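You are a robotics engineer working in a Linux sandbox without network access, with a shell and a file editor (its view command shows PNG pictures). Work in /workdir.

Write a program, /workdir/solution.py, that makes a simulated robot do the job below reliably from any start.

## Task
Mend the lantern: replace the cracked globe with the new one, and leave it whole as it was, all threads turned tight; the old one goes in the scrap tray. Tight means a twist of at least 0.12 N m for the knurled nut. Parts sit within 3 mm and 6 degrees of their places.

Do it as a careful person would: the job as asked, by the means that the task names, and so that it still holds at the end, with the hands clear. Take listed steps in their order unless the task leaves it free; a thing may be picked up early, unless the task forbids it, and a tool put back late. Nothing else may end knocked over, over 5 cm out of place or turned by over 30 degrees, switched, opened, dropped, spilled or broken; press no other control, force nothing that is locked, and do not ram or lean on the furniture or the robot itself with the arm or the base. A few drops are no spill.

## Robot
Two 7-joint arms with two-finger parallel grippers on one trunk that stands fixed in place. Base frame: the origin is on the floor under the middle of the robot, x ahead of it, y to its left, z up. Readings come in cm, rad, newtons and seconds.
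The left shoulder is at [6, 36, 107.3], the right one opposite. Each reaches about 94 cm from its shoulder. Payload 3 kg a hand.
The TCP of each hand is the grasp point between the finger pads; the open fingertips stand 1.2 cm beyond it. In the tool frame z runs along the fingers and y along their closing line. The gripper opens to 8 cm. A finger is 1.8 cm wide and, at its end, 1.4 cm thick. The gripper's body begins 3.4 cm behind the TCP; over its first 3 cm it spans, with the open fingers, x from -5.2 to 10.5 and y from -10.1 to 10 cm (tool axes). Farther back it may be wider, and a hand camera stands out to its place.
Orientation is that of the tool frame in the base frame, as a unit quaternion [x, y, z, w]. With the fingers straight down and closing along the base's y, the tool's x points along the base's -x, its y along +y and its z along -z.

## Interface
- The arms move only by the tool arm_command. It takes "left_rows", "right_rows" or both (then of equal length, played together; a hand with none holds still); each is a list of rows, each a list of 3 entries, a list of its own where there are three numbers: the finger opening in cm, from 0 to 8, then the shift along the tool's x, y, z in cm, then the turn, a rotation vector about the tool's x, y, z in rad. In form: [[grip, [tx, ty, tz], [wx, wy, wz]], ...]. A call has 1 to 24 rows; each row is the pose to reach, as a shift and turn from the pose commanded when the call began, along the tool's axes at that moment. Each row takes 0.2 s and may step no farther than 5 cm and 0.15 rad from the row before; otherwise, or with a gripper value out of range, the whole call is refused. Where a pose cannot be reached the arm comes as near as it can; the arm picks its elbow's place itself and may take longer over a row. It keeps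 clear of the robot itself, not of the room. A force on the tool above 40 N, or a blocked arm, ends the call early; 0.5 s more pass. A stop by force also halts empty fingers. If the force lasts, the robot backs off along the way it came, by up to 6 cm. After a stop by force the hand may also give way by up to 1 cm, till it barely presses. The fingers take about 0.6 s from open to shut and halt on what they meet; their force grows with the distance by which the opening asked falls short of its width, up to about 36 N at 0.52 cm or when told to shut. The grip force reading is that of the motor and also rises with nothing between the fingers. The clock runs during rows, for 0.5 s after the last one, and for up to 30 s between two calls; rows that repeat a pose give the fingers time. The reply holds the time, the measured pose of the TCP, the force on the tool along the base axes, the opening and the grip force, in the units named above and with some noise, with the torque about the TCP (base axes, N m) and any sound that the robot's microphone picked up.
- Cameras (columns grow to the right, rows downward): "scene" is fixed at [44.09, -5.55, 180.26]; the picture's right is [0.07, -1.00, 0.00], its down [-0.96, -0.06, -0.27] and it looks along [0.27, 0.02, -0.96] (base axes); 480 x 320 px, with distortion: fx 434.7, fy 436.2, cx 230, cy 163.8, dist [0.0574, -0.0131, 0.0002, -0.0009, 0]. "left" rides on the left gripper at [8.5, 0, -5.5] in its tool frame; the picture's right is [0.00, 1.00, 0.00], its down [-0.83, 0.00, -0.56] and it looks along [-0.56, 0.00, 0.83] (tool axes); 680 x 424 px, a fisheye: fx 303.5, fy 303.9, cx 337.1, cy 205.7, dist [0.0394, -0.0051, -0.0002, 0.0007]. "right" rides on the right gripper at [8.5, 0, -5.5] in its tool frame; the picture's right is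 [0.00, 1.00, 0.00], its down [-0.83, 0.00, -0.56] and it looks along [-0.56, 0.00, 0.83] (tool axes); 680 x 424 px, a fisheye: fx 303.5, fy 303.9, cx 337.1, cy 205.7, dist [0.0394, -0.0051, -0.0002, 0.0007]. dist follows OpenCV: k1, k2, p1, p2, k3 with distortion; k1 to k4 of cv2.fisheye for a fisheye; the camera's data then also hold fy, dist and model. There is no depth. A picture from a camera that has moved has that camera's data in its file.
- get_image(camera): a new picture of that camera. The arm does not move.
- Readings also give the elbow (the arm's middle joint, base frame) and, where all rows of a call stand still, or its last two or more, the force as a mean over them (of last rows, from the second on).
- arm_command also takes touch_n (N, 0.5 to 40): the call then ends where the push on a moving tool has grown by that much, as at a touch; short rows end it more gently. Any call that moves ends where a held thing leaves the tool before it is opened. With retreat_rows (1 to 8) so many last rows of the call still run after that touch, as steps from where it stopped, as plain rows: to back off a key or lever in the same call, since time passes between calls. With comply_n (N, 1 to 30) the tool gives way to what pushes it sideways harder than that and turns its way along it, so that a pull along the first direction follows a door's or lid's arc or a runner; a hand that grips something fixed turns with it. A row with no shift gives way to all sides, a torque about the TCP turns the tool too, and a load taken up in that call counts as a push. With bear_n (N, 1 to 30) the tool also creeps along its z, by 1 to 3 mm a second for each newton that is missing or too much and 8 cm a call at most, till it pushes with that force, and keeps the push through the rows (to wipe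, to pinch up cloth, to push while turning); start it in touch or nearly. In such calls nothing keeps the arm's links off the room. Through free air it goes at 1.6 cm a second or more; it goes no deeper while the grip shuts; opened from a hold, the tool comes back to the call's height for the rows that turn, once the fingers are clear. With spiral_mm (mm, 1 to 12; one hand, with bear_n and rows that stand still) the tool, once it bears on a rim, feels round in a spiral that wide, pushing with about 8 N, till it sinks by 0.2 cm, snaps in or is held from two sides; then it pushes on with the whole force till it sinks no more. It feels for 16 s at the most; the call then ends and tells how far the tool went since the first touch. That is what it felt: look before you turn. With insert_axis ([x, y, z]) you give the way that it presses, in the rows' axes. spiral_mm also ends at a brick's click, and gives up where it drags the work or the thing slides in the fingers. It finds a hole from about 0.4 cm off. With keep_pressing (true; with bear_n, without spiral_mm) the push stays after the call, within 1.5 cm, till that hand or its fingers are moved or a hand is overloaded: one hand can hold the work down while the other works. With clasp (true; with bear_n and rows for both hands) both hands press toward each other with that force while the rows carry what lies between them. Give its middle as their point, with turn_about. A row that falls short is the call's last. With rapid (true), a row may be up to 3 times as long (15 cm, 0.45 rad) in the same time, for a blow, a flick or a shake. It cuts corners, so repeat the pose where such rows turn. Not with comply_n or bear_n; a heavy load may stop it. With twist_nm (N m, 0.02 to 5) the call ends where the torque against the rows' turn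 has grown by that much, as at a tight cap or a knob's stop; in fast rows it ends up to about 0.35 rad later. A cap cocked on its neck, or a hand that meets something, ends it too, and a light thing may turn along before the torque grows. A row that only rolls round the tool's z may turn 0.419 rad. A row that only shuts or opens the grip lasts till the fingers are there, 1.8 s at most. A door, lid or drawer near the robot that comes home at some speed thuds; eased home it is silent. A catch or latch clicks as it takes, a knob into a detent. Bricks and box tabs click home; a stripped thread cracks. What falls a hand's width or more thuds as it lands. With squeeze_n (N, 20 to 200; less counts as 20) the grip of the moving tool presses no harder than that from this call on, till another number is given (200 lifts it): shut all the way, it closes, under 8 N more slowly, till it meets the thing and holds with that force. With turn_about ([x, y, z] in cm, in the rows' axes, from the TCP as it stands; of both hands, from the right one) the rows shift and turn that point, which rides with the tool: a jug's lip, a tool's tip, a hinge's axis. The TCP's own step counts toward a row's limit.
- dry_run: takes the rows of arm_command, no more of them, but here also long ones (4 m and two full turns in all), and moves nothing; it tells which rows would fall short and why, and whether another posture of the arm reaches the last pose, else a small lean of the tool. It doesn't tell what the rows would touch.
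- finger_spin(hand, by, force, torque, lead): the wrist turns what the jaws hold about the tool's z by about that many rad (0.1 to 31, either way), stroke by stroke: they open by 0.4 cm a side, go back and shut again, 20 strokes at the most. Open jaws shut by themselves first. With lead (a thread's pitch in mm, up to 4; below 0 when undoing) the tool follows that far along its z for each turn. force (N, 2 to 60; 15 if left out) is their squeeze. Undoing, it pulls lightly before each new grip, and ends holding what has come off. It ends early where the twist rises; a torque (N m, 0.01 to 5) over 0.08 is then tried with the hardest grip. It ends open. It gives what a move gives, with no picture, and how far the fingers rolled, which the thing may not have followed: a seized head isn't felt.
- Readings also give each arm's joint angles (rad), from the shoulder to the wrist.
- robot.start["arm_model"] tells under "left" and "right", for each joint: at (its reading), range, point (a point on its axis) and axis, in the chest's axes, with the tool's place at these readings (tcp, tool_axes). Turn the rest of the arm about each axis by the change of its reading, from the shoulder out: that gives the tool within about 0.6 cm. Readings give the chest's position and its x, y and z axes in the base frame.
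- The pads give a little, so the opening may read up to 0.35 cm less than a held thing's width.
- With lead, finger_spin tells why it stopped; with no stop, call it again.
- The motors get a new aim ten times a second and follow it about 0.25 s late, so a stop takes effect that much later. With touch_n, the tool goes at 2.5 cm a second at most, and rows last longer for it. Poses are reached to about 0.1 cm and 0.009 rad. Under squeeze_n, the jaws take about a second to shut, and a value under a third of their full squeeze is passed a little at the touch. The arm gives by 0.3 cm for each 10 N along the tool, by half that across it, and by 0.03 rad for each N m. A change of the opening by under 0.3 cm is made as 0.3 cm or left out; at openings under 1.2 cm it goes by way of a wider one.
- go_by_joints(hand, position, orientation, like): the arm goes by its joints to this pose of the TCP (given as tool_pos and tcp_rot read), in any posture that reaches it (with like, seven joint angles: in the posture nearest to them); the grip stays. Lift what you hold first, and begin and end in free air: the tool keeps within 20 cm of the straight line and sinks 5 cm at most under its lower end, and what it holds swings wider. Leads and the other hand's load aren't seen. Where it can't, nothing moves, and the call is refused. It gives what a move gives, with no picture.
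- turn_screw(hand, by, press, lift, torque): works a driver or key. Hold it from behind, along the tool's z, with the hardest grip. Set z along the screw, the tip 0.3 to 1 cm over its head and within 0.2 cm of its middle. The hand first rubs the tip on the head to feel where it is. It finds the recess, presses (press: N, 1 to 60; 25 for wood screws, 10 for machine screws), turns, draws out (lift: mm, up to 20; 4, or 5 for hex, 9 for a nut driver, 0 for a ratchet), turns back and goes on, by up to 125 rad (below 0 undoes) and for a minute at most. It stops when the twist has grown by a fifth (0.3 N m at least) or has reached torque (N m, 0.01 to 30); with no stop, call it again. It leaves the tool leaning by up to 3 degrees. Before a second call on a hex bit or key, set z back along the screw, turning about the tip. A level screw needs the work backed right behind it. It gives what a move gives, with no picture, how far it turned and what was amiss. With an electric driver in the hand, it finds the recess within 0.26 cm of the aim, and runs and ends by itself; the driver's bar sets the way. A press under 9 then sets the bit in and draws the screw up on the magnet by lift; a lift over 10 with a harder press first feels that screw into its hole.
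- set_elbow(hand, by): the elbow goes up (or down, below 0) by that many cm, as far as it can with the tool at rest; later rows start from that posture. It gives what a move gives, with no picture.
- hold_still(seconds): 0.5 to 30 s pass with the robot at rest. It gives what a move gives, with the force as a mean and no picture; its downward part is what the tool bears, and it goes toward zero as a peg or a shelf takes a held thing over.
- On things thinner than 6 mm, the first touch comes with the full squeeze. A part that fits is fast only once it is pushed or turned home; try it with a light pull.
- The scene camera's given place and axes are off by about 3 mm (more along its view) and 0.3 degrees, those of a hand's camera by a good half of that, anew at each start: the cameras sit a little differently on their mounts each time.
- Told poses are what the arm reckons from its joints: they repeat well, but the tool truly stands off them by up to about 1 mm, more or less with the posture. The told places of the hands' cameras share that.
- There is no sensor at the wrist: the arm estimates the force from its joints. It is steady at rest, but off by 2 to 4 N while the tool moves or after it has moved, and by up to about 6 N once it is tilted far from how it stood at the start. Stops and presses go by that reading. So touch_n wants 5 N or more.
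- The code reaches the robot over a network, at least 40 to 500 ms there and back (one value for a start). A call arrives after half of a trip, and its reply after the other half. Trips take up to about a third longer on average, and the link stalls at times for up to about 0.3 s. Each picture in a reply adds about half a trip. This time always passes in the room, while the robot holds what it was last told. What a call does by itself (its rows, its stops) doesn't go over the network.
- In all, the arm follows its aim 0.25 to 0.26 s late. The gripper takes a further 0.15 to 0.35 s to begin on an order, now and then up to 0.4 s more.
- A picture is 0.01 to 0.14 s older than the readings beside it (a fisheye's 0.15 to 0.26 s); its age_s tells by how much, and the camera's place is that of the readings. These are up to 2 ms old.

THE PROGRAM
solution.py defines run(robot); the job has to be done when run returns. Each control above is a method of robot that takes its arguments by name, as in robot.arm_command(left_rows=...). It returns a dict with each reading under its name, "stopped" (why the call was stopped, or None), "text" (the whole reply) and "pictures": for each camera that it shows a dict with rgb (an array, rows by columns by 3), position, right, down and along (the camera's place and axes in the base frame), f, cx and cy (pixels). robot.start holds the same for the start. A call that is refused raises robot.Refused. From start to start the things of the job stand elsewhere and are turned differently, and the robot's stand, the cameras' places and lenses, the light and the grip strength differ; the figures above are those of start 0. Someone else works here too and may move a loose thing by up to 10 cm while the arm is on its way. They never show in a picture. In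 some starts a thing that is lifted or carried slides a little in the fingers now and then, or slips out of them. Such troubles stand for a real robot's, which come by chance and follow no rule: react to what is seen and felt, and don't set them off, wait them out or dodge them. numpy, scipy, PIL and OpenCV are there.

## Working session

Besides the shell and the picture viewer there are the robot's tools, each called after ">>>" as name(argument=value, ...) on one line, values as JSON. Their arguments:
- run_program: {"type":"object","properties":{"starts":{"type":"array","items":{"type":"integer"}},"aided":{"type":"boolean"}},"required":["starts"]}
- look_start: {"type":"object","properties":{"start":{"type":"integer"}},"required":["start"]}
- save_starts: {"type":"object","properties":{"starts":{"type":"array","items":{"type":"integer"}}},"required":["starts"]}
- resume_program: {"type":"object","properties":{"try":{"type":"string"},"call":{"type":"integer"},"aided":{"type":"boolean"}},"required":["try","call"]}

Start 0 reads:
time: 0.0
left_tool_pos: [63.58, 18.41, 114.09]
left_tcp_rot: [0.0, 1.0, 0.0, 0.0]
left_force: [0.0, 0.0, 0.0]
left_torque: [0.0, 0.0, 0.0]
left_width: 7.99
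left_grasp_force: 0.0
left_joint angles: [0.209, 0.129, 0.093, 1.724, -0.012, 1.29, 0.305]
left_elbow: [17.8, 32.7, 137.58]
right_tool_pos: [49.68, -29.2, 120.75]
right_tcp_rot: [0.0, 1.0, 0.0, 0.0]
right_force: [0.0, 0.0, 0.0]
right_torque: [0.0, 0.0, 0.0]
right_width: 7.99
right_grasp_force: 0.1
right_joint angles: [0.061, -0.374, 0.077, 2.112, 0.03, 1.403, 0.129]
right_elbow: [2.1, -35.61, 139.69]
chest position: [-0.0, 0.01, 107.3]
chest axes: [[1.0, 0.0, 0.0], [0.0, 1.0, 0.0], [0.0, 0.0, 1.0]]
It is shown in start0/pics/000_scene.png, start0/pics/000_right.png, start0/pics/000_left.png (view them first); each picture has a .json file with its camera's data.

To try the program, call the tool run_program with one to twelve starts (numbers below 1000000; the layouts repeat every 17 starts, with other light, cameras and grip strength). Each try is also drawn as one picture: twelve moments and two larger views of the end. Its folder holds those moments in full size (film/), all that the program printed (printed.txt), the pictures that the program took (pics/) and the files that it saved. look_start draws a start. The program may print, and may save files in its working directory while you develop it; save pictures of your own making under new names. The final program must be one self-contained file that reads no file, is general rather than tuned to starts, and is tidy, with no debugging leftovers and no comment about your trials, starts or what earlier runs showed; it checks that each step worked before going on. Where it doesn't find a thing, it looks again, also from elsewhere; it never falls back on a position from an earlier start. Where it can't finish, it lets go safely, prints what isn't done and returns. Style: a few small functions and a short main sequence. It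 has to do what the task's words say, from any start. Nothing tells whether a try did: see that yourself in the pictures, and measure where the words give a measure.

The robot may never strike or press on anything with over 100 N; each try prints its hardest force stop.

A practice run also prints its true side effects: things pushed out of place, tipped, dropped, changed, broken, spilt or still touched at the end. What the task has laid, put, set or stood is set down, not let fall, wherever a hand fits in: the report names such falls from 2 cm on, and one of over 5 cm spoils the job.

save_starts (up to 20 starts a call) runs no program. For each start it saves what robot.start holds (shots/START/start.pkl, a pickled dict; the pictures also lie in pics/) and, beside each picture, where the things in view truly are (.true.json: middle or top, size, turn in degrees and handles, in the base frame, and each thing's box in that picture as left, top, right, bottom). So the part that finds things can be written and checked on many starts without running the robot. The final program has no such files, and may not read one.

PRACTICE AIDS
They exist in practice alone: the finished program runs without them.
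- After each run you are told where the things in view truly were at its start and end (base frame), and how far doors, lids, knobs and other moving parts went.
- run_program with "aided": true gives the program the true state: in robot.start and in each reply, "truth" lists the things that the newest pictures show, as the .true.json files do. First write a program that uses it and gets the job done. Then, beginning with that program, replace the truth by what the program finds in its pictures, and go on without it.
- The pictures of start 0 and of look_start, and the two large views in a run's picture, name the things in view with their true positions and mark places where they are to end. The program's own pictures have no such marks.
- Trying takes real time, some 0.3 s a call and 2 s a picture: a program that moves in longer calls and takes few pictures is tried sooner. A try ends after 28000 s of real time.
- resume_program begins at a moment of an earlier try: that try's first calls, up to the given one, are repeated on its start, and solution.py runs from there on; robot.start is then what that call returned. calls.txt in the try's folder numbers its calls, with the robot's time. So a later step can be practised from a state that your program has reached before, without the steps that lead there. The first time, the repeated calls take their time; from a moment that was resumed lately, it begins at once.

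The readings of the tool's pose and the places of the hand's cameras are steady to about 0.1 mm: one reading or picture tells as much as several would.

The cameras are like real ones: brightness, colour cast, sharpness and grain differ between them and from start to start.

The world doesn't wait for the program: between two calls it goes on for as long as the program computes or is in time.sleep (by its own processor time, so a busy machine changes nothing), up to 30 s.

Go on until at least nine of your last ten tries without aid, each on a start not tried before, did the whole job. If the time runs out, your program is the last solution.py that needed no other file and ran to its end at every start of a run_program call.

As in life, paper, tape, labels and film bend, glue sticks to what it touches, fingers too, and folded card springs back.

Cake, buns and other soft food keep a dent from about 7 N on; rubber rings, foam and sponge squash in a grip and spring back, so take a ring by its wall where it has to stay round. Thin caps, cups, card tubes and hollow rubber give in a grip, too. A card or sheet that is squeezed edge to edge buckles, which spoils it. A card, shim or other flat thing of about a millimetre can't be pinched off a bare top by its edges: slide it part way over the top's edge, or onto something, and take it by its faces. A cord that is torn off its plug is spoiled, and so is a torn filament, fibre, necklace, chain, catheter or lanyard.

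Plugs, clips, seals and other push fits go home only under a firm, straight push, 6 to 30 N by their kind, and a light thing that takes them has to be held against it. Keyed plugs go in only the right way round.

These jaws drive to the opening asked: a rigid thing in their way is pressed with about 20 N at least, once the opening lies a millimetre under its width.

```bash
cd /workdir; ls -laR . | head -50; cat start0/pics/*.json; nproc; free -g; python3 -c "import numpy, scipy, cv2, PIL; print(numpy.__version__, scipy.__version__, cv2.__version__)"
```

```text
.:
total 16
drwxr-xr-x  4 agent agent 4096 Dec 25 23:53 .
drwxr-xr-x 22 root  root  4096 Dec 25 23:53 ..
drwxr-xr-x  2 agent agent 4096 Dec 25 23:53 pics
drwxr-xr-x  3 agent agent 4096 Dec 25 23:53 start0

./pics:
total 8
drwxr-xr-x 2 agent agent 4096 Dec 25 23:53 .
drwxr-xr-x 4 agent agent 4096 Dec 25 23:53 ..

./start0:
total 12
drwxr-xr-x 3 agent agent 4096 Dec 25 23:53 .
drwxr-xr-x 4 agent agent 4096 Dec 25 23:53 ..
drwxr-xr-x 2 agent agent 4096 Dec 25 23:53 pics

./start0/pics:
total 1048
drwxr-xr-x 2 agent agent   4096 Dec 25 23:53 .
drwxr-xr-x 3 agent agent   4096 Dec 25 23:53 ..
-rw-r--r-- 1 agent agent    266 Jan  1  1970 000_left.json
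-rw-r--r-- 1 agent agent 398954 Jan  1  1970 000_left.png
-rw-r--r-- 1 agent agent    268 Jan  1  1970 000_right.json
-rw-r--r-- 1 agent agent 450137 Jan  1  1970 000_right.png
-rw-r--r-- 1 agent agent    275 Jan  1  1970 000_scene.json
-rw-r--r-- 1 agent agent 197274 Jan  1  1970 000_scene.png
{"position": [55.18, 18.4, 119.67], "right": [0.001, 1.0, 0.001], "down": [0.8272, -0.0014, 0.562], "along": [0.5619, 0.0002, -0.8272], "f": 303.5, "cx": 337.1, "cy": 205.7, "fy": 303.9, "dist": [0.0394, -0.0051, -0.0002, 0.0007], "model": "fisheye", "age_s": 0.184}{"position": [41.21, -29.2, 126.29], "right": [0.0006, 1.0, 0.0017], "down": [0.827, -0.0014, 0.5622], "along": [0.5622, 0.0011, -0.827], "f": 303.5, "cx": 337.1, "cy": 205.7, "fy": 303.9, "dist": [0.0394, -0.0051, -0.0002, 0.0007], "model": "fisheye", "age_s": 0.206}{"position": [44.09, -5.55, 180.26], "right": [0.0672, -0.9977, 0.0], "down": [-0.9607, -0.0647, -0.2701], "along": [0.2695, 0.0182, -0.9628], "f": 434.7, "cx": 230.0, "cy": 163.8, "fy": 436.2, "dist": [0.0574, -0.0131, 0.0002, -0.0009, 0], "model": "radial", "age_s": 0.038}2
               total        used        free      shared  buff/cache   available
Mem:               3           0           3           0           0           3
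Swap:              0           0           0
2.3.5 1.16.1 4.12.0
```

View /workdir/start0/pics/000_scene.png

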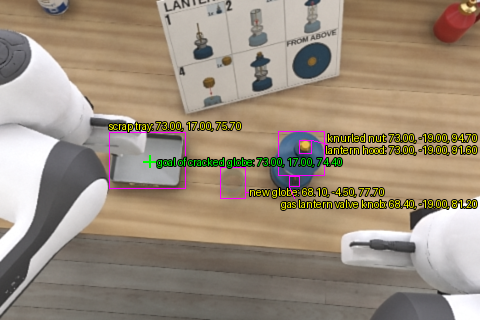

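View /workdir/start0/pics/000_right.png

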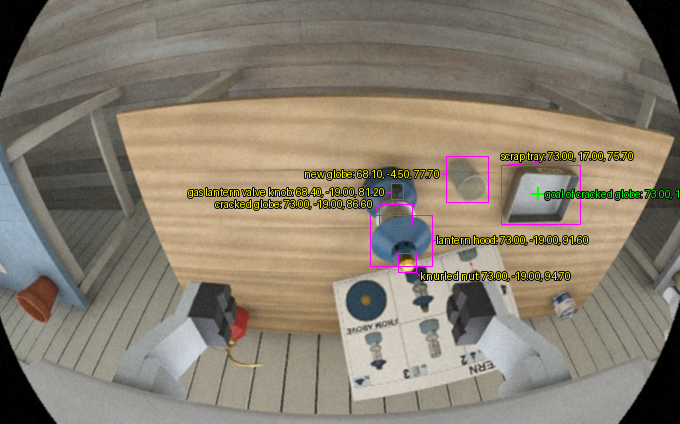

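View /workdir/start0/pics/000_left.png

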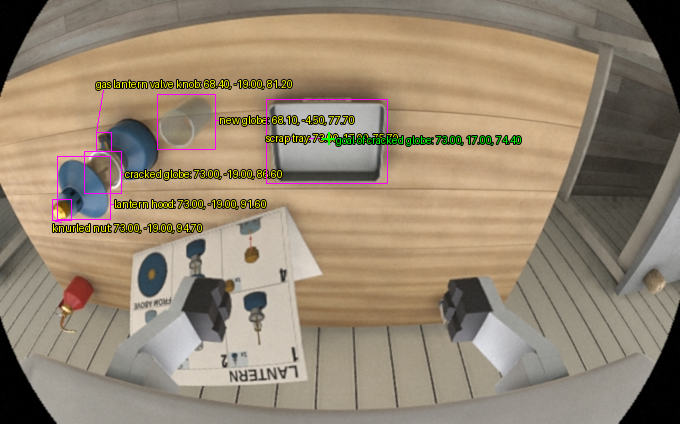

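>>> save_starts(starts=[0,1,2,3,4,5,6,7,8,9,10,11,12,13,14,15,16])

```text
shots/0: start.pkl, pics/000_scene.true.json, pics/000_right.true.json, pics/000_left.true.json
shots/1: start.pkl, pics/000_scene.true.json, pics/000_right.true.json, pics/000_left.true.json
shots/2: start.pkl, pics/000_scene.true.json, pics/000_right.true.json, pics/000_left.true.json
shots/3: start.pkl, pics/000_scene.true.json, pics/000_right.true.json, pics/000_left.true.json
shots/4: start.pkl, pics/000_scene.true.json, pics/000_right.true.json, pics/000_left.true.json
shots/5: start.pkl, pics/000_scene.true.json, pics/000_right.true.json, pics/000_left.true.json
shots/6: start.pkl, pics/000_scene.true.json, pics/000_right.true.json, pics/000_left.true.json
shots/7: start.pkl, pics/000_scene.true.json, pics/000_right.true.json, pics/000_left.true.json
shots/8: start.pkl, pics/000_scene.true.json, pics/000_right.true.json, pics/000_left.true.json
shots/9: start.pkl, pics/000_scene.true.json, pics/000_right.true.json, pics/000_left.true.json
shots/10: start.pkl, pics/000_scene.true.json, pics/000_right.true.json, pics/000_left.true.json
shots/11: start.pkl, pics/000_scene.true.json, pics/000_right.true.json, pics/000_left.true.json
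shots/12: start.pkl, pics/000_scene.true.json, pics/000_right.true.json, pics/000_left.true.json
shots/13: start.pkl, pics/000_scene.true.json, pics/000_right.true.json, pics/000_left.true.json
shots/14: start.pkl, pics/000_scene.true.json, pics/000_right.true.json, pics/000_left.true.json
shots/15: start.pkl, pics/000_scene.true.json, pics/000_right.true.json, pics/000_left.true.json
shots/16: start.pkl, pics/000_scene.true.json, pics/000_right.true.json, pics/000_left.true.json
```

```bash
cd /workdir; ls shots/0 shots/0/pics; cat shots/0/pics/000_right.true.json; echo; python3 -c "
import pickle
s=pickle.load(open('shots/0/start.pkl','rb'))
for k,v in s.items():
    if k=='pictures':
        for c,p in v.items(): print(c,{a:(b.shape if hasattr(b,'shape') and b.ndim>1 else b) for a,b in p.items()})
    else: print(k,v)
"
```

```text
shots/0:
pics
start.pkl

shots/0/pics:
000_left.json
000_left.png
000_left.true.json
000_right.json
000_right.png
000_right.true.json
000_scene.json
000_scene.png
000_scene.true.json
{"time_s": 0.0, "things": [{"name": "new globe", "centre": [68.1, -4.5, 77.7], "size": [5.8, 5.8, 7.5], "yaw": -153.0, "tilt": 0, "foot_top_z": [74.0, 81.5], "box": [446, 156, 488, 202]}, {"name": "lantern hood", "centre": [73.0, -19.0, 91.6], "size": [10.0, 10.0, 4.0], "yaw": -90.0, "tilt": 0, "foot_top_z": [89.6, 93.6], "handles": [[73.0, -19.0, 92.7]], "box": [370, 215, 432, 266]}, {"name": "knurled nut", "centre": [73.0, -19.0, 94.7], "size": [2.5, 2.5, 2.1], "yaw": -90.0, "tilt": 0, "foot_top_z": [93.6, 95.7], "box": [398, 253, 416, 272]}, {"name": "cracked globe", "centre": [73.0, -19.0, 86.6], "size": [5.8, 5.8, 7.5], "yaw": -90.0, "tilt": 0, "foot_top_z": [82.9, 90.4], "box": [379, 204, 412, 225]}, {"name": "scrap tray", "top": [73.0, 17.0, 74.4], "size":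 [16.4, 12.4], "yaw": -90.0}, {"name": "scrap tray", "centre": [73.0, 17.0, 75.7], "size": [17.0, 13.0, 3.5], "yaw": -90.0, "tilt": 0, "foot_top_z": [74.0, 77.5], "box": [501, 165, 580, 224]}, {"name": "gas lantern valve knob", "centre": [68.4, -19.0, 81.2], "handles": [[68.3, -19.0, 81.2]], "moves": "turns", "axis": [-1.0, 0.0, 0.0], "pivot": [70.4, -19.0, 81.2], "now": 0.0, "shut_open": [0.0, 180.0], "box": [391, 183, 403, 199]}]}
stopped None
text time: 0.0
left_tool_pos: [63.58, 18.41, 114.09]
left_tcp_rot: [0.0, 1.0, 0.0, 0.0]
left_force: [0.0, 0.0, 0.0]
left_torque: [0.0, 0.0, 0.0]
left_width: 7.99
left_grasp_force: 0.0
left_joint angles: [0.209, 0.129, 0.093, 1.724, -0.012, 1.29, 0.305]
left_elbow: [17.8, 32.7, 137.58]
right_tool_pos: [49.68, -29.2, 120.75]
right_tcp_rot: [0.0, 1.0, 0.0, 0.0]
right_force: [0.0, 0.0, 0.0]
right_torque: [0.0, 0.0, 0.0]
right_width: 7.99
right_grasp_force: 0.1
right_joint angles: [0.061, -0.374, 0.077, 2.112, 0.03, 1.403, 0.129]
right_elbow: [2.1, -35.61, 139.69]
chest position: [-0.0, 0.01, 107.3]
chest axes: [[1.0, 0.0, 0.0], [0.0, 1.0, 0.0], [0.0, 0.0, 1.0]]
time 0.0
left_tool_pos [63.58, 18.41, 114.09]
left_tcp_rot [0.0, 1.0, 0.0, 0.0]
left_force [0.0, 0.0, 0.0]
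left_torque [0.0, 0.0, 0.0]
left_width 7.99
left_grasp_force 0.0
left_joint angles [0.209, 0.129, 0.093, 1.724, -0.012, 1.29, 0.305]
left_elbow [17.8, 32.7, 137.58]
right_tool_pos [49.68, -29.2, 120.75]
right_tcp_rot [0.0, 1.0, 0.0, 0.0]
right_force [0.0, 0.0, 0.0]
right_torque [0.0, 0.0, 0.0]
right_width 7.99
right_grasp_force 0.1
right_joint angles [0.061, -0.374, 0.077, 2.112, 0.03, 1.403, 0.129]
right_elbow [2.1, -35.61, 139.69]
chest position [-0.0, 0.01, 107.3]
chest axes [[1.0, 0.0, 0.0], [0.0, 1.0, 0.0], [0.0, 0.0, 1.0]]
scene {'position': array([ 44.09,  -5.55, 180.26]), 'right': array([ 0.0672, -0.9977,  0.    ]), 'down': array([-0.9607, -0.0647, -0.2701]), 'along': array([ 0.2695,  0.0182, -0.9628]), 'f': 434.7, 'cx': 230.0, 'cy': 163.8, 'fy': 436.2, 'dist': array([ 0.0574, -0.0131,  0.0002, -0.0009,  0.    ]), 'model': 'radial', 'age_s': 0.038, 'rgb': (320, 480, 3)}
right {'position': array([ 41.21, -29.2 , 126.29]), 'right': array([6.0e-04, 1.0e+00, 1.7e-03]), 'down': array([ 0.827 , -0.0014,  0.5622]), 'along': array([ 0.5622,  0.0011, -0.827 ]), 'f': 303.5, 'cx': 337.1, 'cy': 205.7, 'fy': 303.9, 'dist': array([ 0.0394, -0.0051, -0.0002,  0.0007]), 'model': 'fisheye', 'age_s': 0.206, 'rgb': (424, 680, 3)}
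left {'position': array([ 55.18,  18.4 , 119.67]), 'right': array([0.001, 1.   , 0.001]), 'down': array([ 0.8272, -0.0014,  0.562 ]), 'along': array([ 5.619e-01,  2.000e-04, -8.272e-01]), 'f': 303.5, 'cx': 337.1, 'cy': 205.7, 'fy': 303.9, 'dist': array([ 0.0394, -0.0051, -0.0002,  0.0007]), 'model': 'fisheye', 'age_s': 0.184, 'rgb': (424, 680, 3)}
arm_model {'left': {'at': [0.20926, 0.12968, 0.09285, 1.72369, -0.01222, 1.2891, 0.30491], 'range': [[-2.86234, 2.86234], [-1.72788, 1.72788], [-2.86234, 2.86234], [0.10472, 3.03687], [-2.86234, 2.86234], [-0.57596, 3.12414], [-3.64774, 2.07694]], 'point': [[6.0, 36.0, 0.0], [6.0, 36.0, 0.0], [10.0, 35.15, 31.33], [17.81, 32.71, 30.27], [55.21, 21.05, 27.51], [55.21, 21.05, 27.51], [63.6, 18.41, 16.8]], 'axis': [[0.0, 0.0, -1.0], [0.2077, 0.9782, 0.0], [-0.1266, 0.0269, -0.9916], [0.2968, 0.9549, -0.012], [-0.9162, 0.2883, 0.2783], [0.3001, 0.9539, -0.0002], [0.0004, 0.0001, 1.0]], 'slides': [False, False, False, False, False, False, False], 'tcp': [63.6, 18.41, 6.8], 'tool_axes': [[-1.0, -0.0002, 0.0004], [-0.0002, 1.0, -0.0001], [-0.0004, -0.0001, -1.0]]}, 'right': {'at': [0.06161, -0.37367, 0.07749, 2.11115, 0.0288, 1.40342, 0.12863], 'range': [[-2.86234, 2.86234], [-1.72788, 1.72788], [-2.86234, 2.86234], [0.10472, 3.03687], [-2.86234, 2.86234], [-0.57596, 3.12414], [-3.64774, 2.07694]], 'point': [[6.0, -36.0, 0.0], [6.0, -36.0, 0.0], [-5.51, -36.71, 29.42], [2.09, -35.6, 32.42], [40.97, -30.32, 34.15], [40.97, -30.32, 34.15], [49.7, -29.19, 23.45]], 'axis': [[0.0, 0.0, 1.0], [-0.0616, 0.9981, 0.0], [-0.3644, -0.0225, 0.931], [-0.1333, 0.9907, -0.0283], [0.9778, 0.1268, -0.1668], [-0.1286, 0.9917, 0.0002], [-0.0002, 0.0001, -1.0]], 'slides': [False, False, False, False, False, False, False], 'tcp': [49.69, -29.19, 13.45], 'tool_axes':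 [[-1.0, -0.0003, 0.0002], [-0.0003, 1.0, 0.0001], [-0.0002, 0.0001, -1.0]]}}
```

```bash
cd /workdir; cat > /tmp/sheet.py <<'E'
import cv2,numpy as np,sys
ims=[cv2.imread(f'shots/{i}/pics/000_scene.png') for i in range(17)]
print([i.shape for i in ims])
for k in range(2):
    sub=ims[k*9:k*9+9]
    while len(sub)<9: sub.append(np.zeros_like(ims[0]))
    cv2.imwrite(f'/tmp/sheet{k}.png',np.vstack([np.hstack(sub[r*3:r*3+3]) for r in range(3)]))
E
python3 /tmp/sheet.py
```

```text
[(320, 480, 3), (320, 480, 3), (320, 480, 3), (320, 480, 3), (320, 480, 3), (320, 480, 3), (320, 480, 3), (320, 480, 3), (320, 480, 3), (320, 480, 3), (320, 480, 3), (320, 480, 3), (320, 480, 3), (320, 480, 3), (320, 480, 3), (320, 480, 3), (320, 480, 3)]
```

View /tmp/sheet0.png

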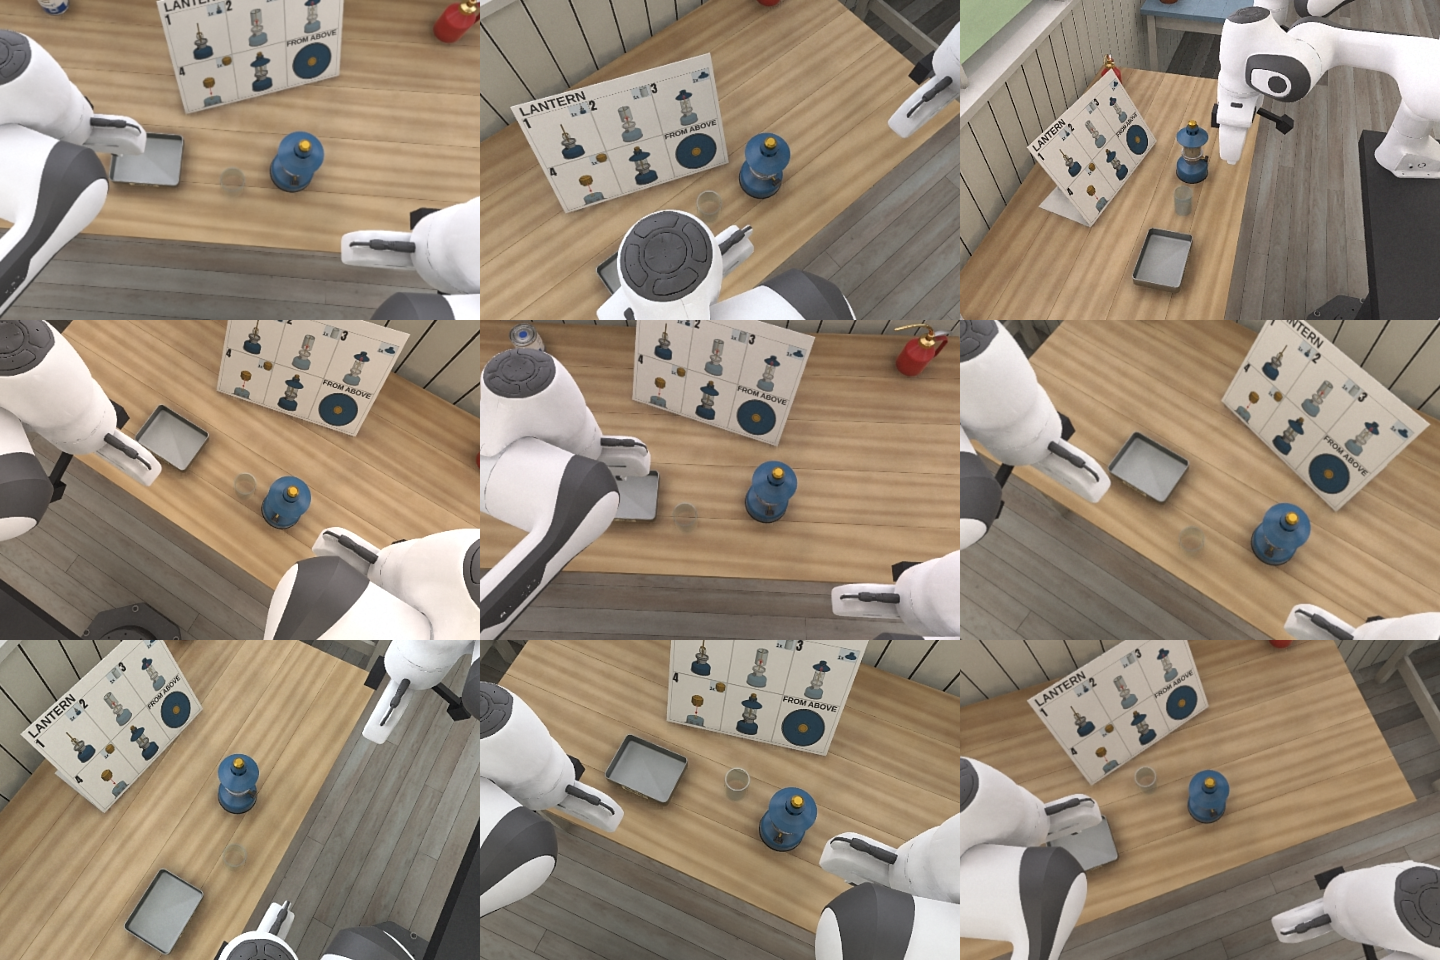

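View /tmp/sheet1.png

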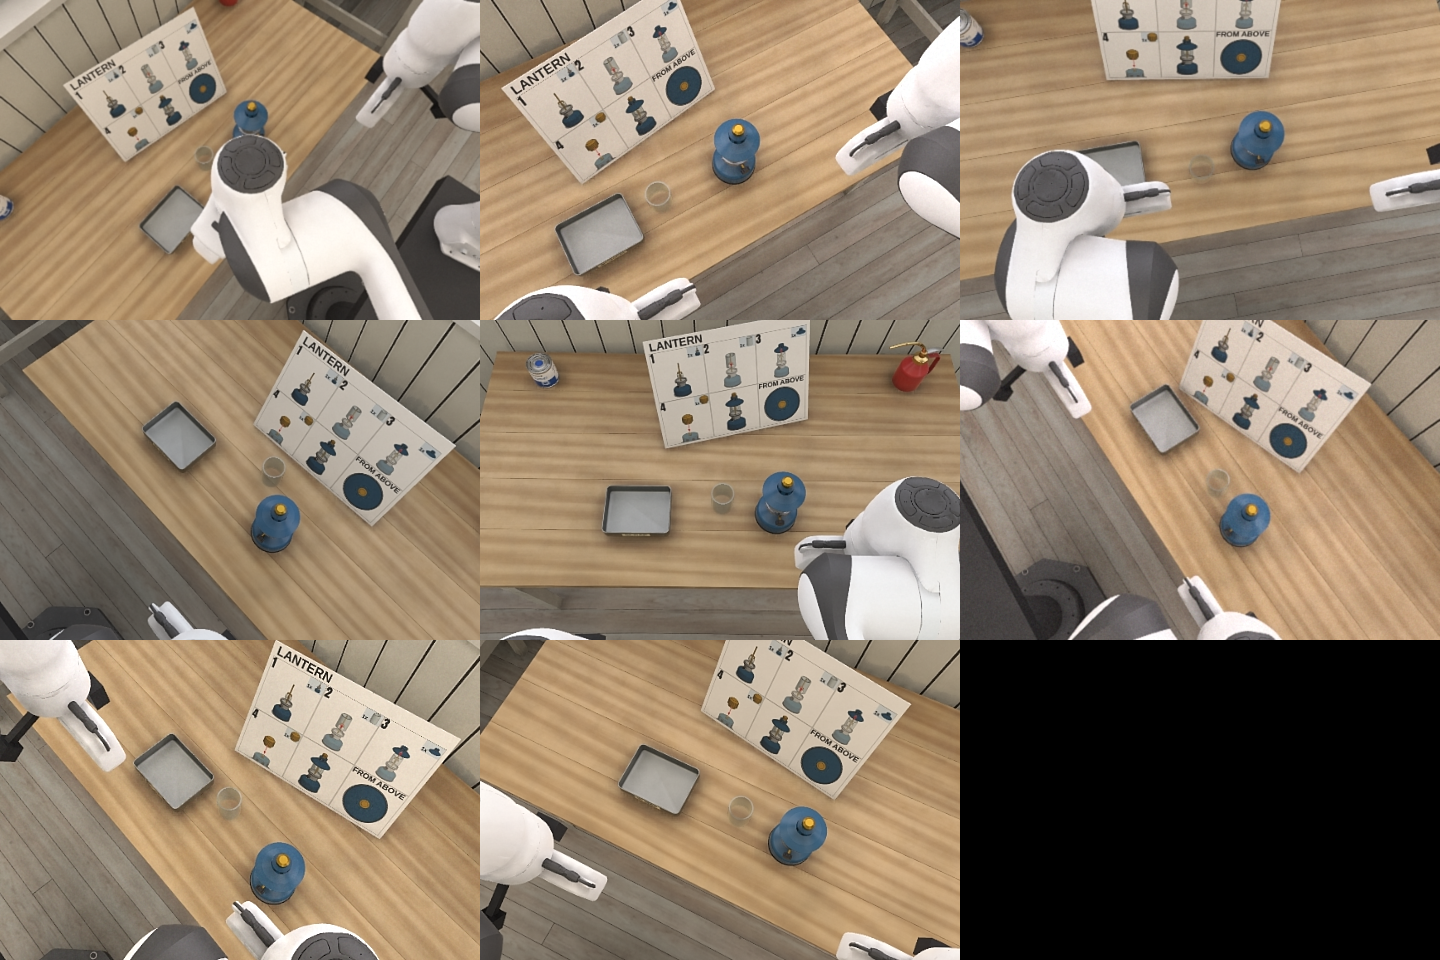

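```bash
cd /workdir; python3 -c "
import json,pickle
for i in range(17):
    T={}
    for c in ['scene','left','right']:
        for t in json.load(open(f'shots/{i}/pics/000_{c}.true.json'))['things']:
            if 'centre' in t: T[t['name']]=t
    s=pickle.load(open(f'shots/{i}/start.pkl','rb'))
    print(i, s['left_tool_pos'],s['right_tool_pos'],s['chest position'], s['pictures']['scene']['position'], s['left_tcp_rot'])
    for n,t in T.items(): print('    ',n,t['centre'],t.get('size'),t.get('yaw'),t.get('foot_top_z'),t.get('axis',''))
"
```

```text
0 [63.58, 18.41, 114.09] [49.68, -29.2, 120.75] [-0.0, 0.01, 107.3] [ 44.09  -5.55 180.26] [0.0, 1.0, 0.0, 0.0]
     new globe [68.1, -4.5, 77.7] [5.8, 5.8, 7.5] -153.0 [74.0, 81.5] 
     lantern hood [73.0, -19.0, 91.6] [10.0, 10.0, 4.0] -90.0 [89.6, 93.6] 
     knurled nut [73.0, -19.0, 94.7] [2.5, 2.5, 2.1] -90.0 [93.6, 95.7] 
     cracked globe [73.0, -19.0, 86.6] [5.8, 5.8, 7.5] -90.0 [82.9, 90.4] 
     scrap tray [73.0, 17.0, 75.7] [17.0, 13.0, 3.5] -90.0 [74.0, 77.5] 
     gas lantern valve knob [68.4, -19.0, 81.2] None None None [-1.0, 0.0, 0.0]
1 [57.31, 18.93, 116.88] [56.12, -28.88, 115.77] [0.0, 0.01, 107.31] [ 50.1   20.47 177.23] [0.0, 1.0, 0.0, 0.0]
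     new globe [74.3, 1.4, 77.7] [5.8, 5.8, 7.5] -31.0 [74.0, 81.5] 
     lantern hood [73.0, -14.0, 91.6] [10.0, 10.0, 4.0] -90.0 [89.6, 93.6] 
     knurled nut [73.0, -14.0, 94.7] [2.5, 2.5, 2.1] -90.0 [93.6, 95.7] 
     cracked globe [73.0, -14.0, 86.6] [5.8, 5.8, 7.5] -90.0 [82.9, 90.4] 
     gas lantern valve knob [68.4, -14.0, 81.2] None None None [-1.0, 0.0, 0.0]
     gas lantern [73.0, -14.0, 84.2] [10.8, 10.8, 20.4] -90.0 [74.0, 94.4] 
     scrap tray [73.0, 22.0, 75.7] [17.0, 13.0, 3.5] -90.0 [74.0, 77.5] 
2 [56.83, 16.99, 117.63] [54.89, -25.32, 113.61] [0.01, -0.01, 107.29] [ 51.74  86.08 178.84] [0.0, 1.0, 0.0, 0.0]
     new globe [72.2, 2.1, 77.7] [5.8, 5.8, 7.5] 175.0 [74.0, 81.5] 
     lantern hood [73.0, -14.0, 91.6] [10.0, 10.0, 4.0] -90.0 [89.6, 93.6] 
     knurled nut [73.0, -14.0, 94.7] [2.5, 2.5, 2.1] -90.0 [93.6, 95.7] 
     cracked globe [73.0, -14.0, 86.6] [5.8, 5.8, 7.5] -90.0 [82.9, 90.4] 
     gas lantern valve knob [68.4, -14.0, 81.2] None None None [-1.0, 0.0, 0.0]
     gas lantern [73.0, -14.0, 84.2] [10.8, 10.8, 20.4] -90.0 [74.0, 94.4] 
3 [55.38, 8.38, 121.16] [60.23, -34.97, 121.72] [0.02, -0.01, 107.3] [ 49.07 -18.84 179.04] [-0.001, 1.0, 0.0, -0.001]
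     new globe [72.0, -7.7, 77.7] [5.8, 5.8, 7.5] -69.0 [74.0, 81.5] 
     lantern hood [73.0, -19.0, 91.6] [10.0, 10.0, 4.0] -90.0 [89.6, 93.6] 
     knurled nut [73.0, -19.0, 94.7] [2.5, 2.5, 2.1] -90.0 [93.6, 95.7] 
     cracked globe [73.0, -19.0, 86.6] [5.8, 5.8, 7.5] -90.0 [82.9, 90.4] 
     gas lantern valve knob [68.4, -19.0, 81.2] None None None [-1.0, 0.0, 0.0]
4 [64.51, 14.25, 113.55] [45.34, -32.46, 114.05] [0.03, -0.0, 107.31] [ 39.51  -5.86 179.23] [0.001, 1.0, 0.0, 0.0]
     new globe [67.1, 1.0, 77.7] [5.8, 5.8, 7.5] 166.0 [74.0, 81.5] 
     lantern hood [73.0, -19.0, 91.6] [10.0, 10.0, 4.0] -90.0 [89.6, 93.6] 
     knurled nut [73.0, -19.0, 94.7] [2.5, 2.5, 2.1] -90.0 [93.6, 95.7] 
     cracked globe [73.0, -19.0, 86.6] [5.8, 5.8, 7.5] -90.0 [82.9, 90.4] 
     scrap tray [73.0, 17.0, 75.7] [17.0, 13.0, 3.5] -90.0 [74.0, 77.5] 
     gas lantern valve knob [68.4, -19.0, 81.2] None None None [-1.0, 0.0, 0.0]
5 [51.63, 14.42, 120.95] [51.74, -33.35, 115.38] [0.0, 0.0, 107.28] [ 41.01 -15.1  177.9 ] [0.0, 1.0, 0.0, 0.0]
     new globe [62.0, -2.6, 77.7] [5.8, 5.8, 7.5] -100.0 [74.0, 81.5] 
     lantern hood [73.0, -19.0, 91.6] [10.0, 10.0, 4.0] -90.0 [89.6, 93.6] 
     knurled nut [73.0, -19.0, 94.7] [2.5, 2.5, 2.1] -90.0 [93.6, 95.7] 
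     cracked globe [73.0, -19.0, 86.6] [5.8, 5.8, 7.5] -90.0 [82.9, 90.4] 
     gas lantern valve knob [68.4, -19.0, 81.2] None None None [-1.0, 0.0, 0.0]
6 [55.21, 23.58, 113.55] [55.53, -24.6, 121.22] [0.01, -0.0, 107.3] [ 58.62  23.53 183.03] [0.0, 1.0, 0.0, 0.0]
     new globe [69.5, 2.5, 77.7] [5.8, 5.8, 7.5] 23.0 [74.0, 81.5] 
     lantern hood [78.0, -14.0, 91.6] [10.0, 10.0, 4.0] -90.0 [89.6, 93.6] 
     knurled nut [78.0, -14.0, 94.7] [2.5, 2.5, 2.1] -90.0 [93.6, 95.7] 
     cracked globe [78.0, -14.0, 86.6] [5.8, 5.8, 7.5] -90.0 [82.9, 90.4] 
     scrap tray [78.0, 22.0, 75.7] [17.0, 13.0, 3.5] -90.0 [74.0, 77.5] 
7 [51.25, 24.05, 111.59] [56.6, -22.66, 119.83] [-0.01, 0.0, 107.31] [ 41.15  -5.19 175.91] [0.0, 1.0, 0.0, 0.001]
     new globe [77.8, 5.0, 77.7] [5.8, 5.8, 7.5] 20.0 [74.0, 81.5] 
     lantern hood [73.0, -9.0, 91.6] [10.0, 10.0, 4.0] -90.0 [89.6, 93.6] 
     knurled nut [73.0, -9.0, 94.7] [2.5, 2.5, 2.1] -90.0 [93.6, 95.7] 
     cracked globe [73.0, -9.0, 86.6] [5.8, 5.8, 7.5] -90.0 [82.9, 90.4] 
     gas lantern valve knob [68.4, -9.0, 81.2] None None None [-1.0, 0.0, 0.0]
     scrap tray [73.0, 27.0, 75.7] [17.0, 13.0, 3.5] -90.0 [74.0, 77.5] 
8 [66.65, 8.23, 119.13] [41.18, -30.69, 118.73] [0.0, -0.01, 107.31] [ 48.38 -10.09 184.09] [0.0, 1.0, 0.0, 0.0]
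     new globe [84.3, -10.3, 77.7] [5.8, 5.8, 7.5] 85.0 [74.0, 81.5] 
     lantern hood [73.0, -24.0, 91.6] [10.0, 10.0, 4.0] -90.0 [89.6, 93.6] 
     knurled nut [73.0, -24.0, 94.7] [2.5, 2.5, 2.1] -90.0 [93.6, 95.7] 
     cracked globe [73.0, -24.0, 86.6] [5.8, 5.8, 7.5] -90.0 [82.9, 90.4] 
     scrap tray [73.0, 12.0, 75.7] [17.0, 13.0, 3.5] -90.0 [74.0, 77.5] 
9 [53.97, 9.76, 116.5] [47.16, -27.47, 115.64] [-0.01, 0.0, 107.3] [ 47.64  19.92 177.23] [0.0, 1.0, 0.0, 0.0]
     new globe [78.0, -3.0, 77.7] [5.8, 5.8, 7.5] 129.0 [74.0, 81.5] 
     lantern hood [73.0, -19.0, 91.6] [10.0, 10.0, 4.0] -90.0 [89.6, 93.6] 
     knurled nut [73.0, -19.0, 94.7] [2.5, 2.5, 2.1] -90.0 [93.6, 95.7] 
     cracked globe [73.0, -19.0, 86.6] [5.8, 5.8, 7.5] -90.0 [82.9, 90.4] 
     gas lantern valve knob [68.4, -19.0, 81.2] None None None [-1.0, 0.0, 0.0]
10 [47.63, 9.09, 120.33] [52.38, -36.62, 115.6] [0.0, 0.02, 107.31] [ 43.94  -0.94 177.63] [0.0, 1.0, 0.0, 0.0]
     new globe [73.4, -3.7, 77.7] [5.8, 5.8, 7.5] 108.0 [74.0, 81.5] 
     lantern hood [73.0, -24.0, 91.6] [10.0, 10.0, 4.0] -90.0 [89.6, 93.6] 
     knurled nut [73.0, -24.0, 94.7] [2.5, 2.5, 2.1] -90.0 [93.6, 95.7] 
     cracked globe [73.0, -24.0, 86.6] [5.8, 5.8, 7.5] -90.0 [82.9, 90.4] 
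     gas lantern valve knob [68.4, -24.0, 81.2] None None None [-1.0, 0.0, 0.0]
11 [64.26, 17.12, 113.23] [58.5, -28.93, 120.69] [0.0, 0.01, 107.3] [ 56.63   5.46 181.96] [0.0, 1.0, 0.0, 0.0]
     new globe [74.4, -0.3, 77.7] [5.8, 5.8, 7.5] -163.0 [74.0, 81.5] 
     lantern hood [78.0, -14.0, 91.6] [10.0, 10.0, 4.0] -90.0 [89.6, 93.6] 
     knurled nut [78.0, -14.0, 94.7] [2.5, 2.5, 2.1] -90.0 [93.6, 95.7] 
     cracked globe [78.0, -14.0, 86.6] [5.8, 5.8, 7.5] -90.0 [82.9, 90.4] 
     scrap tray [78.0, 22.0, 75.7] [17.0, 13.0, 3.5] -90.0 [74.0, 77.5] 
     gas lantern valve knob [73.4, -14.0, 81.2] None None None [-1.0, 0.0, 0.0]
12 [33.34, 4.06, 118.1] [47.74, -35.88, 115.93] [0.01, 0.01, 107.32] [ 52.52 -35.53 184.7 ] [0.0, 1.0, 0.0, 0.0]
     new globe [88.7, -13.3, 77.7] [5.8, 5.8, 7.5] -105.0 [74.0, 81.5] 
     lantern hood [78.0, -24.0, 91.6] [10.0, 10.0, 4.0] -90.0 [89.6, 93.6] 
     knurled nut [78.0, -24.0, 94.7] [2.5, 2.5, 2.1] -90.0 [93.6, 95.7] 
     cracked globe [78.0, -24.0, 86.6] [5.8, 5.8, 7.5] -90.0 [82.9, 90.4] 
     gas lantern valve knob [73.4, -24.0, 81.2] None None None [-1.0, 0.0, 0.0]
13 [33.4, 3.4, 115.11] [50.82, -35.6, 111.1] [0.0, -0.01, 107.3] [ 33.45 -12.81 182.94] [0.0, 1.0, 0.0, 0.0]
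     new globe [75.7, -15.0, 77.7] [5.8, 5.8, 7.5] -120.0 [74.0, 81.5] 
     lantern hood [73.0, -29.0, 91.6] [10.0, 10.0, 4.0] -90.0 [89.6, 93.6] 
     knurled nut [73.0, -29.0, 94.7] [2.5, 2.5, 2.1] -90.0 [93.6, 95.7] 
     cracked globe [73.0, -29.0, 86.6] [5.8, 5.8, 7.5] -90.0 [82.9, 90.4] 
     gas lantern valve knob [68.4, -29.0, 81.2] None None None [-1.0, 0.0, 0.0]
     gas lantern [73.0, -29.0, 84.2] [10.8, 10.8, 20.4] -90.0 [74.0, 94.4] 
14 [54.01, 18.57, 111.53] [53.01, -34.26, 113.42] [0.0, -0.01, 107.29] [ 52.27 -26.25 177.8 ] [0.0, 1.0, 0.0, 0.0]
     new globe [74.0, -6.8, 77.7] [5.8, 5.8, 7.5] -44.0 [74.0, 81.5] 
     lantern hood [73.0, -19.0, 91.6] [10.0, 10.0, 4.0] -90.0 [89.6, 93.6] 
     knurled nut [73.0, -19.0, 94.7] [2.5, 2.5, 2.1] -90.0 [93.6, 95.7] 
     cracked globe [73.0, -19.0, 86.6] [5.8, 5.8, 7.5] -90.0 [82.9, 90.4] 
     gas lantern valve knob [68.4, -19.0, 81.2] None None None [-1.0, 0.0, 0.0]
     scrap tray [73.0, 17.0, 75.7] [17.0, 13.0, 3.5] -90.0 [74.0, 77.5] 
     gas lantern [73.0, -19.0, 84.2] [10.8, 10.8, 20.4] -90.0 [74.0, 94.4] 
15 [58.64, 12.31, 118.68] [57.92, -31.9, 115.4] [-0.01, 0.01, 107.3] [ 53.22 -26.31 175.85] [0.0, 1.0, 0.0, 0.0]
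     new globe [77.2, 1.0, 77.7] [5.8, 5.8, 7.5] 114.0 [74.0, 81.5] 
     lantern hood [73.0, -19.0, 91.6] [10.0, 10.0, 4.0] -90.0 [89.6, 93.6] 
     knurled nut [73.0, -19.0, 94.7] [2.5, 2.5, 2.1] -90.0 [93.6, 95.7] 
     cracked globe [73.0, -19.0, 86.6] [5.8, 5.8, 7.5] -90.0 [82.9, 90.4] 
     gas lantern valve knob [68.4, -19.0, 81.2] None None None [-1.0, 0.0, 0.0]
     gas lantern [73.0, -19.0, 84.2] [10.8, 10.8, 20.4] -90.0 [74.0, 94.4] 
16 [49.21, 15.02, 116.09] [56.64, -35.78, 117.02] [-0.01, -0.0, 107.29] [ 50.76 -10.11 180.39] [0.0, 1.0, 0.001, 0.0]
     new globe [78.9, -4.8, 77.7] [5.8, 5.8, 7.5] 86.0 [74.0, 81.5] 
     lantern hood [78.0, -19.0, 91.6] [10.0, 10.0, 4.0] -90.0 [89.6, 93.6] 
     knurled nut [78.0, -19.0, 94.7] [2.5, 2.5, 2.1] -90.0 [93.6, 95.7] 
     cracked globe [78.0, -19.0, 86.6] [5.8, 5.8, 7.5] -90.0 [82.9, 90.4] 
     gas lantern valve knob [73.4, -19.0, 81.2] None None None [-1.0, 0.0, 0.0]
```

```bash
mkdir -p /workdir/dev; cd /workdir; cat > dev/base.py <<'E'
import numpy as np, cv2, json, pickle, time
from scipy.spatial.transform import Rotation as Rot

def tool_axes(yaw, tilt=0.0, cam_up=False):
    """fingers point down, leaning by tilt toward the heading yaw (deg)."""
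    R = Rot.from_euler('z', yaw, degrees=True) * Rot.from_euler('y', -tilt, degrees=True) * Rot.from_quat([0,1,0,0])
    if cam_up: R = R * Rot.from_euler('z', 180, degrees=True)
    return R

class Arm:
    def __init__(s, robot, side):
        s.robot, s.side = robot, side
        s.take(robot.start); s.grip = 8.0
    def take(s, r):
        s.r = r
        s.p = np.array(r[s.side+'_tool_pos'], float); s.R = Rot.from_quat(r[s.side+'_tcp_rot'])
        s.w = r[s.side+'_width']; s.f = np.array(r[s.side+'_force']); s.q = np.array(r[s.side+'_joint angles'])
        return r
    def move(s, p=None, R=None, grip=None, step=4.0, wstep=0.14, hold=0, **kw):
        p = s.p if p is None else np.array(p, float); R = s.R if R is None else R
        if grip is not None: s.grip = grip
        while True:
            d = s.R.inv().apply(p - s.p); w = (s.R.inv()*R).as_rotvec()
            n = max(1, int(np.ceil(max(np.linalg.norm(d)/step, np.linalg.norm(w)/wstep))))
            rows = [[s.grip, (d*k/n).tolist(), (w*k/n).tolist()] for k in range(1, min(n,24)+1)]
            rows += [rows[-1]]*min(hold, 24-len(rows))
            s.take(s.robot.arm_command(**{s.side+'_rows': rows}, **kw))
            if n <= 24 or s.r['stopped']: return s.r
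    def joints(s, p, R, like=None):
        kw = {} if like is None else {'like': list(like)}
        return s.take(s.robot.go_by_joints(hand=s.side, position=list(map(float,p)), orientation=R.as_quat().tolist(), **kw))

def truth(r):
    T = {}
    t = r.get('truth')
    if isinstance(t, dict): t = t.get('things', t)
    for x in t or []:
        if 'centre' in x: T[x['name']] = x
    return T
E
cat > dev/e1.py <<'E'
def run(robot):
    print(robot.start.get('truth'))
    T = truth(robot.start)
    L = np.array(T['knurled nut']['centre']); G = np.array(T['new globe']['centre'])
    a = Arm(robot, 'right')
    r = a.move(L + [0,0,8], tool_axes(0))
    print(r['text']); print(r.keys(), r['pictures'].keys())
    r = robot.get_image(camera='right'); print(r['text'], r.keys())
    r = a.move(L + [0,0,3.5], tool_axes(0))
    robot.get_image(camera='right')
    # camera level, looking at the lantern from the front
    a.move(L + [-15,0,6], tool_axes(0))
    r = a.move([L[0]-8, L[1], 94], tool_axes(0, 45)); print(r['text'])
    robot.get_image(camera='right')
    r = a.move([L[0]-8, L[1], 97], tool_axes(0, 45))
    r = a.move([L[0]-8, L[1], 108], tool_axes(0, 30))
    r = a.move([L[0]+5, -8, 106], tool_axes(10, 25)); print(r['text'])
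    robot.get_image(camera='right')
    robot.get_image(camera='scene')
    robot.get_image(camera='left')
    r = a.move([G[0], G[1], 100], tool_axes(0, 0))
    robot.get_image(camera='right')
E
cat dev/base.py dev/e1.py > solution.py
```

```text
(no output)
```

>>> run_program(starts=[0], aided=true)

```text
start 0: the program ran to its end; ended at 19 s after 15 calls; force stops 0; side effects: none; picture: runs/002_start0/film.png
truly, at the start (base frame, cm): new globe middle [68.1, -4.5, 77.7], turned -153.0 degrees; lantern hood middle [73.0, -19.0, 91.6], turned -90.0 degrees; knurled nut middle [73.0, -19.0, 94.7], turned -90.0 degrees; cracked globe middle [73.0, -19.0, 86.6], turned -90.0 degrees; scrap tray top [73.0, 17.0, 74.4], turned -90.0 degrees; scrap tray middle [73.0, 17.0, 75.7], turned -90.0 degrees; gas lantern valve knob middle [68.4, -19.0, 81.2], turned to 0.0 degrees (shut 0.0, open 180.0)
truly, at the end (base frame, cm): new globe middle [68.1, -4.5, 77.7], turned -153.0 degrees; lantern hood middle [73.0, -19.0, 91.6], turned -90.0 degrees; knurled nut middle [73.0, -19.0, 94.7], turned -90.0 degrees; cracked globe middle [73.0, -19.0, 86.6], turned -90.0 degrees; scrap tray top [73.0, 17.0, 74.4], turned -90.0 degrees; gas lantern valve knob middle [68.4, -19.0, 81.2], turned to 0.0 degrees (shut 0.0, open 180.0); gas lantern middle [73.0, -19.0, 84.2], turned -90.0 degrees; scrap tray middle [73.0, 17.0, 75.7], turned -90.0 degrees; gas lantern leaflet middle [102.3, -7.6, 87.3], turned -71.0 degrees
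truly, parts that move: gas lantern valve knob turns from 0 (shut) to 180 (open) degrees: 0 at the start, 0 to 0 on the way, 0 at the end
2, 1.29, 0.305]
left_elbow: [17.8, 32.7, 137.58]
right_tool_pos: [73.02, -19.11, 102.78]
right_tcp_rot: [0.0, 1.0, 0.0, 0.0]
right_force: [1.2, -0.2, 0.5]
right_torque: [0.18, 0.12, 0.09]
right_width: 7.99
right_grasp_force: 0.2
right_joint angles: [0.138, 0.482, 0.136, 1.51, -0.07, 1.154, 0.286]
right_elbow: [27.5, -31.9, 131.48]
right joints allow a turn about the tool's z of: [1.92, -4.189]
chest position: [-0.0, 0.01, 107.3]
chest axes: [[1.0, 0.0001, 0.0], [-0.0001, 1.0, 0.0], [0.0, 0.0, 1.0]]
dict_keys(['stopped', 'text', 'time', 'left_tool_pos', 'left_tcp_rot', 'left_force', 'left_torque', 'left_width', 'left_grasp_force', 'left_joint angles', 'left_elbow', 'right_tool_pos', 'right_tcp_rot', 'right_force', 'right_torque', 'right_width', 'right_grasp_force', 'right_joint angles', 'right_elbow', "right joints allow a turn about the tool's z of", 'chest position', 'chest axes', 'truth', 'pictures']) dict_keys([])
taken dict_keys(['stopped', 'text', 'taken', 'truth', 'pictures'])
time: 10.0
left_tool_pos: [63.59, 18.38, 114.09]
left_tcp_rot: [0.0, 1.0, 0.0, 0.0]
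left_force: [0.0, 0.9, 0.8]
left_torque: [0.05, 0.02, -0.19]
left_width: 7.99
left_grasp_force: 0.1
left_joint angles: [0.209, 0.129, 0.093, 1.724, -0.012, 1.29, 0.305]
left_elbow: [17.8, 32.7, 137.58]
right_tool_pos: [64.97, -19.02, 94.08]
right_tcp_rot: [-0.001, 0.925, 0.002, 0.379]
right_force: [1.4, 0.6, 0.2]
right_torque: [-0.02, 0.05, 0.14]
right_width: 7.99
right_grasp_force: 0.1
right_joint angles: [0.159, 0.288, 0.035, 2.136, -1.939, 0.148, 2.073]
right_elbow: [22.6, -33.1, 135.3]
right joints allow a turn about the tool's z of: [0.0, -6.283]
chest position: [0.01, 0.0, 107.3]
chest axes: [[1.0, 0.0, 0.0], [0.0, 1.0, 0.0001], [0.0, -0.0001, 1.0]]
time: 15.1
left_tool_pos: [63.56, 18.41, 114.11]
left_tcp_rot: [0.0, 1.0, 0.0, 0.0]
left_force: [0.7, 1.2, 0.0]
left_torque: [0.02, 0.13, -0.07]
left_width: 7.99
left_grasp_force: 0.0
left_joint angles: [0.209, 0.129, 0.093, 1.724, -0.012, 1.288, 0.305]
left_elbow: [17.8, 32.7, 137.58]
right_tool_pos: [78.07, -8.03, 106.06]
right_tcp_rot: [-0.083, 0.973, 0.017, 0.216]
right_force: [0.7, 0.7, -0.4]
right_torque: [0.02, -0.05, 0.1]
right_width: 7.99
right_grasp_force: 0.0
right_joint angles: [0.169, 0.529, 0.262, 1.508, -0.333, 0.716, 0.408]
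right_elbow: [28.1, -30.0, 130.59]
right joints allow a turn about the tool's z of: [2.269, -4.363]
chest position: [-0.01, 0.01, 107.3]
chest axes: [[1.0, 0.0, 0.0001], [0.0, 1.0, 0.0], [-0.0001, 0.0, 1.0]]
```

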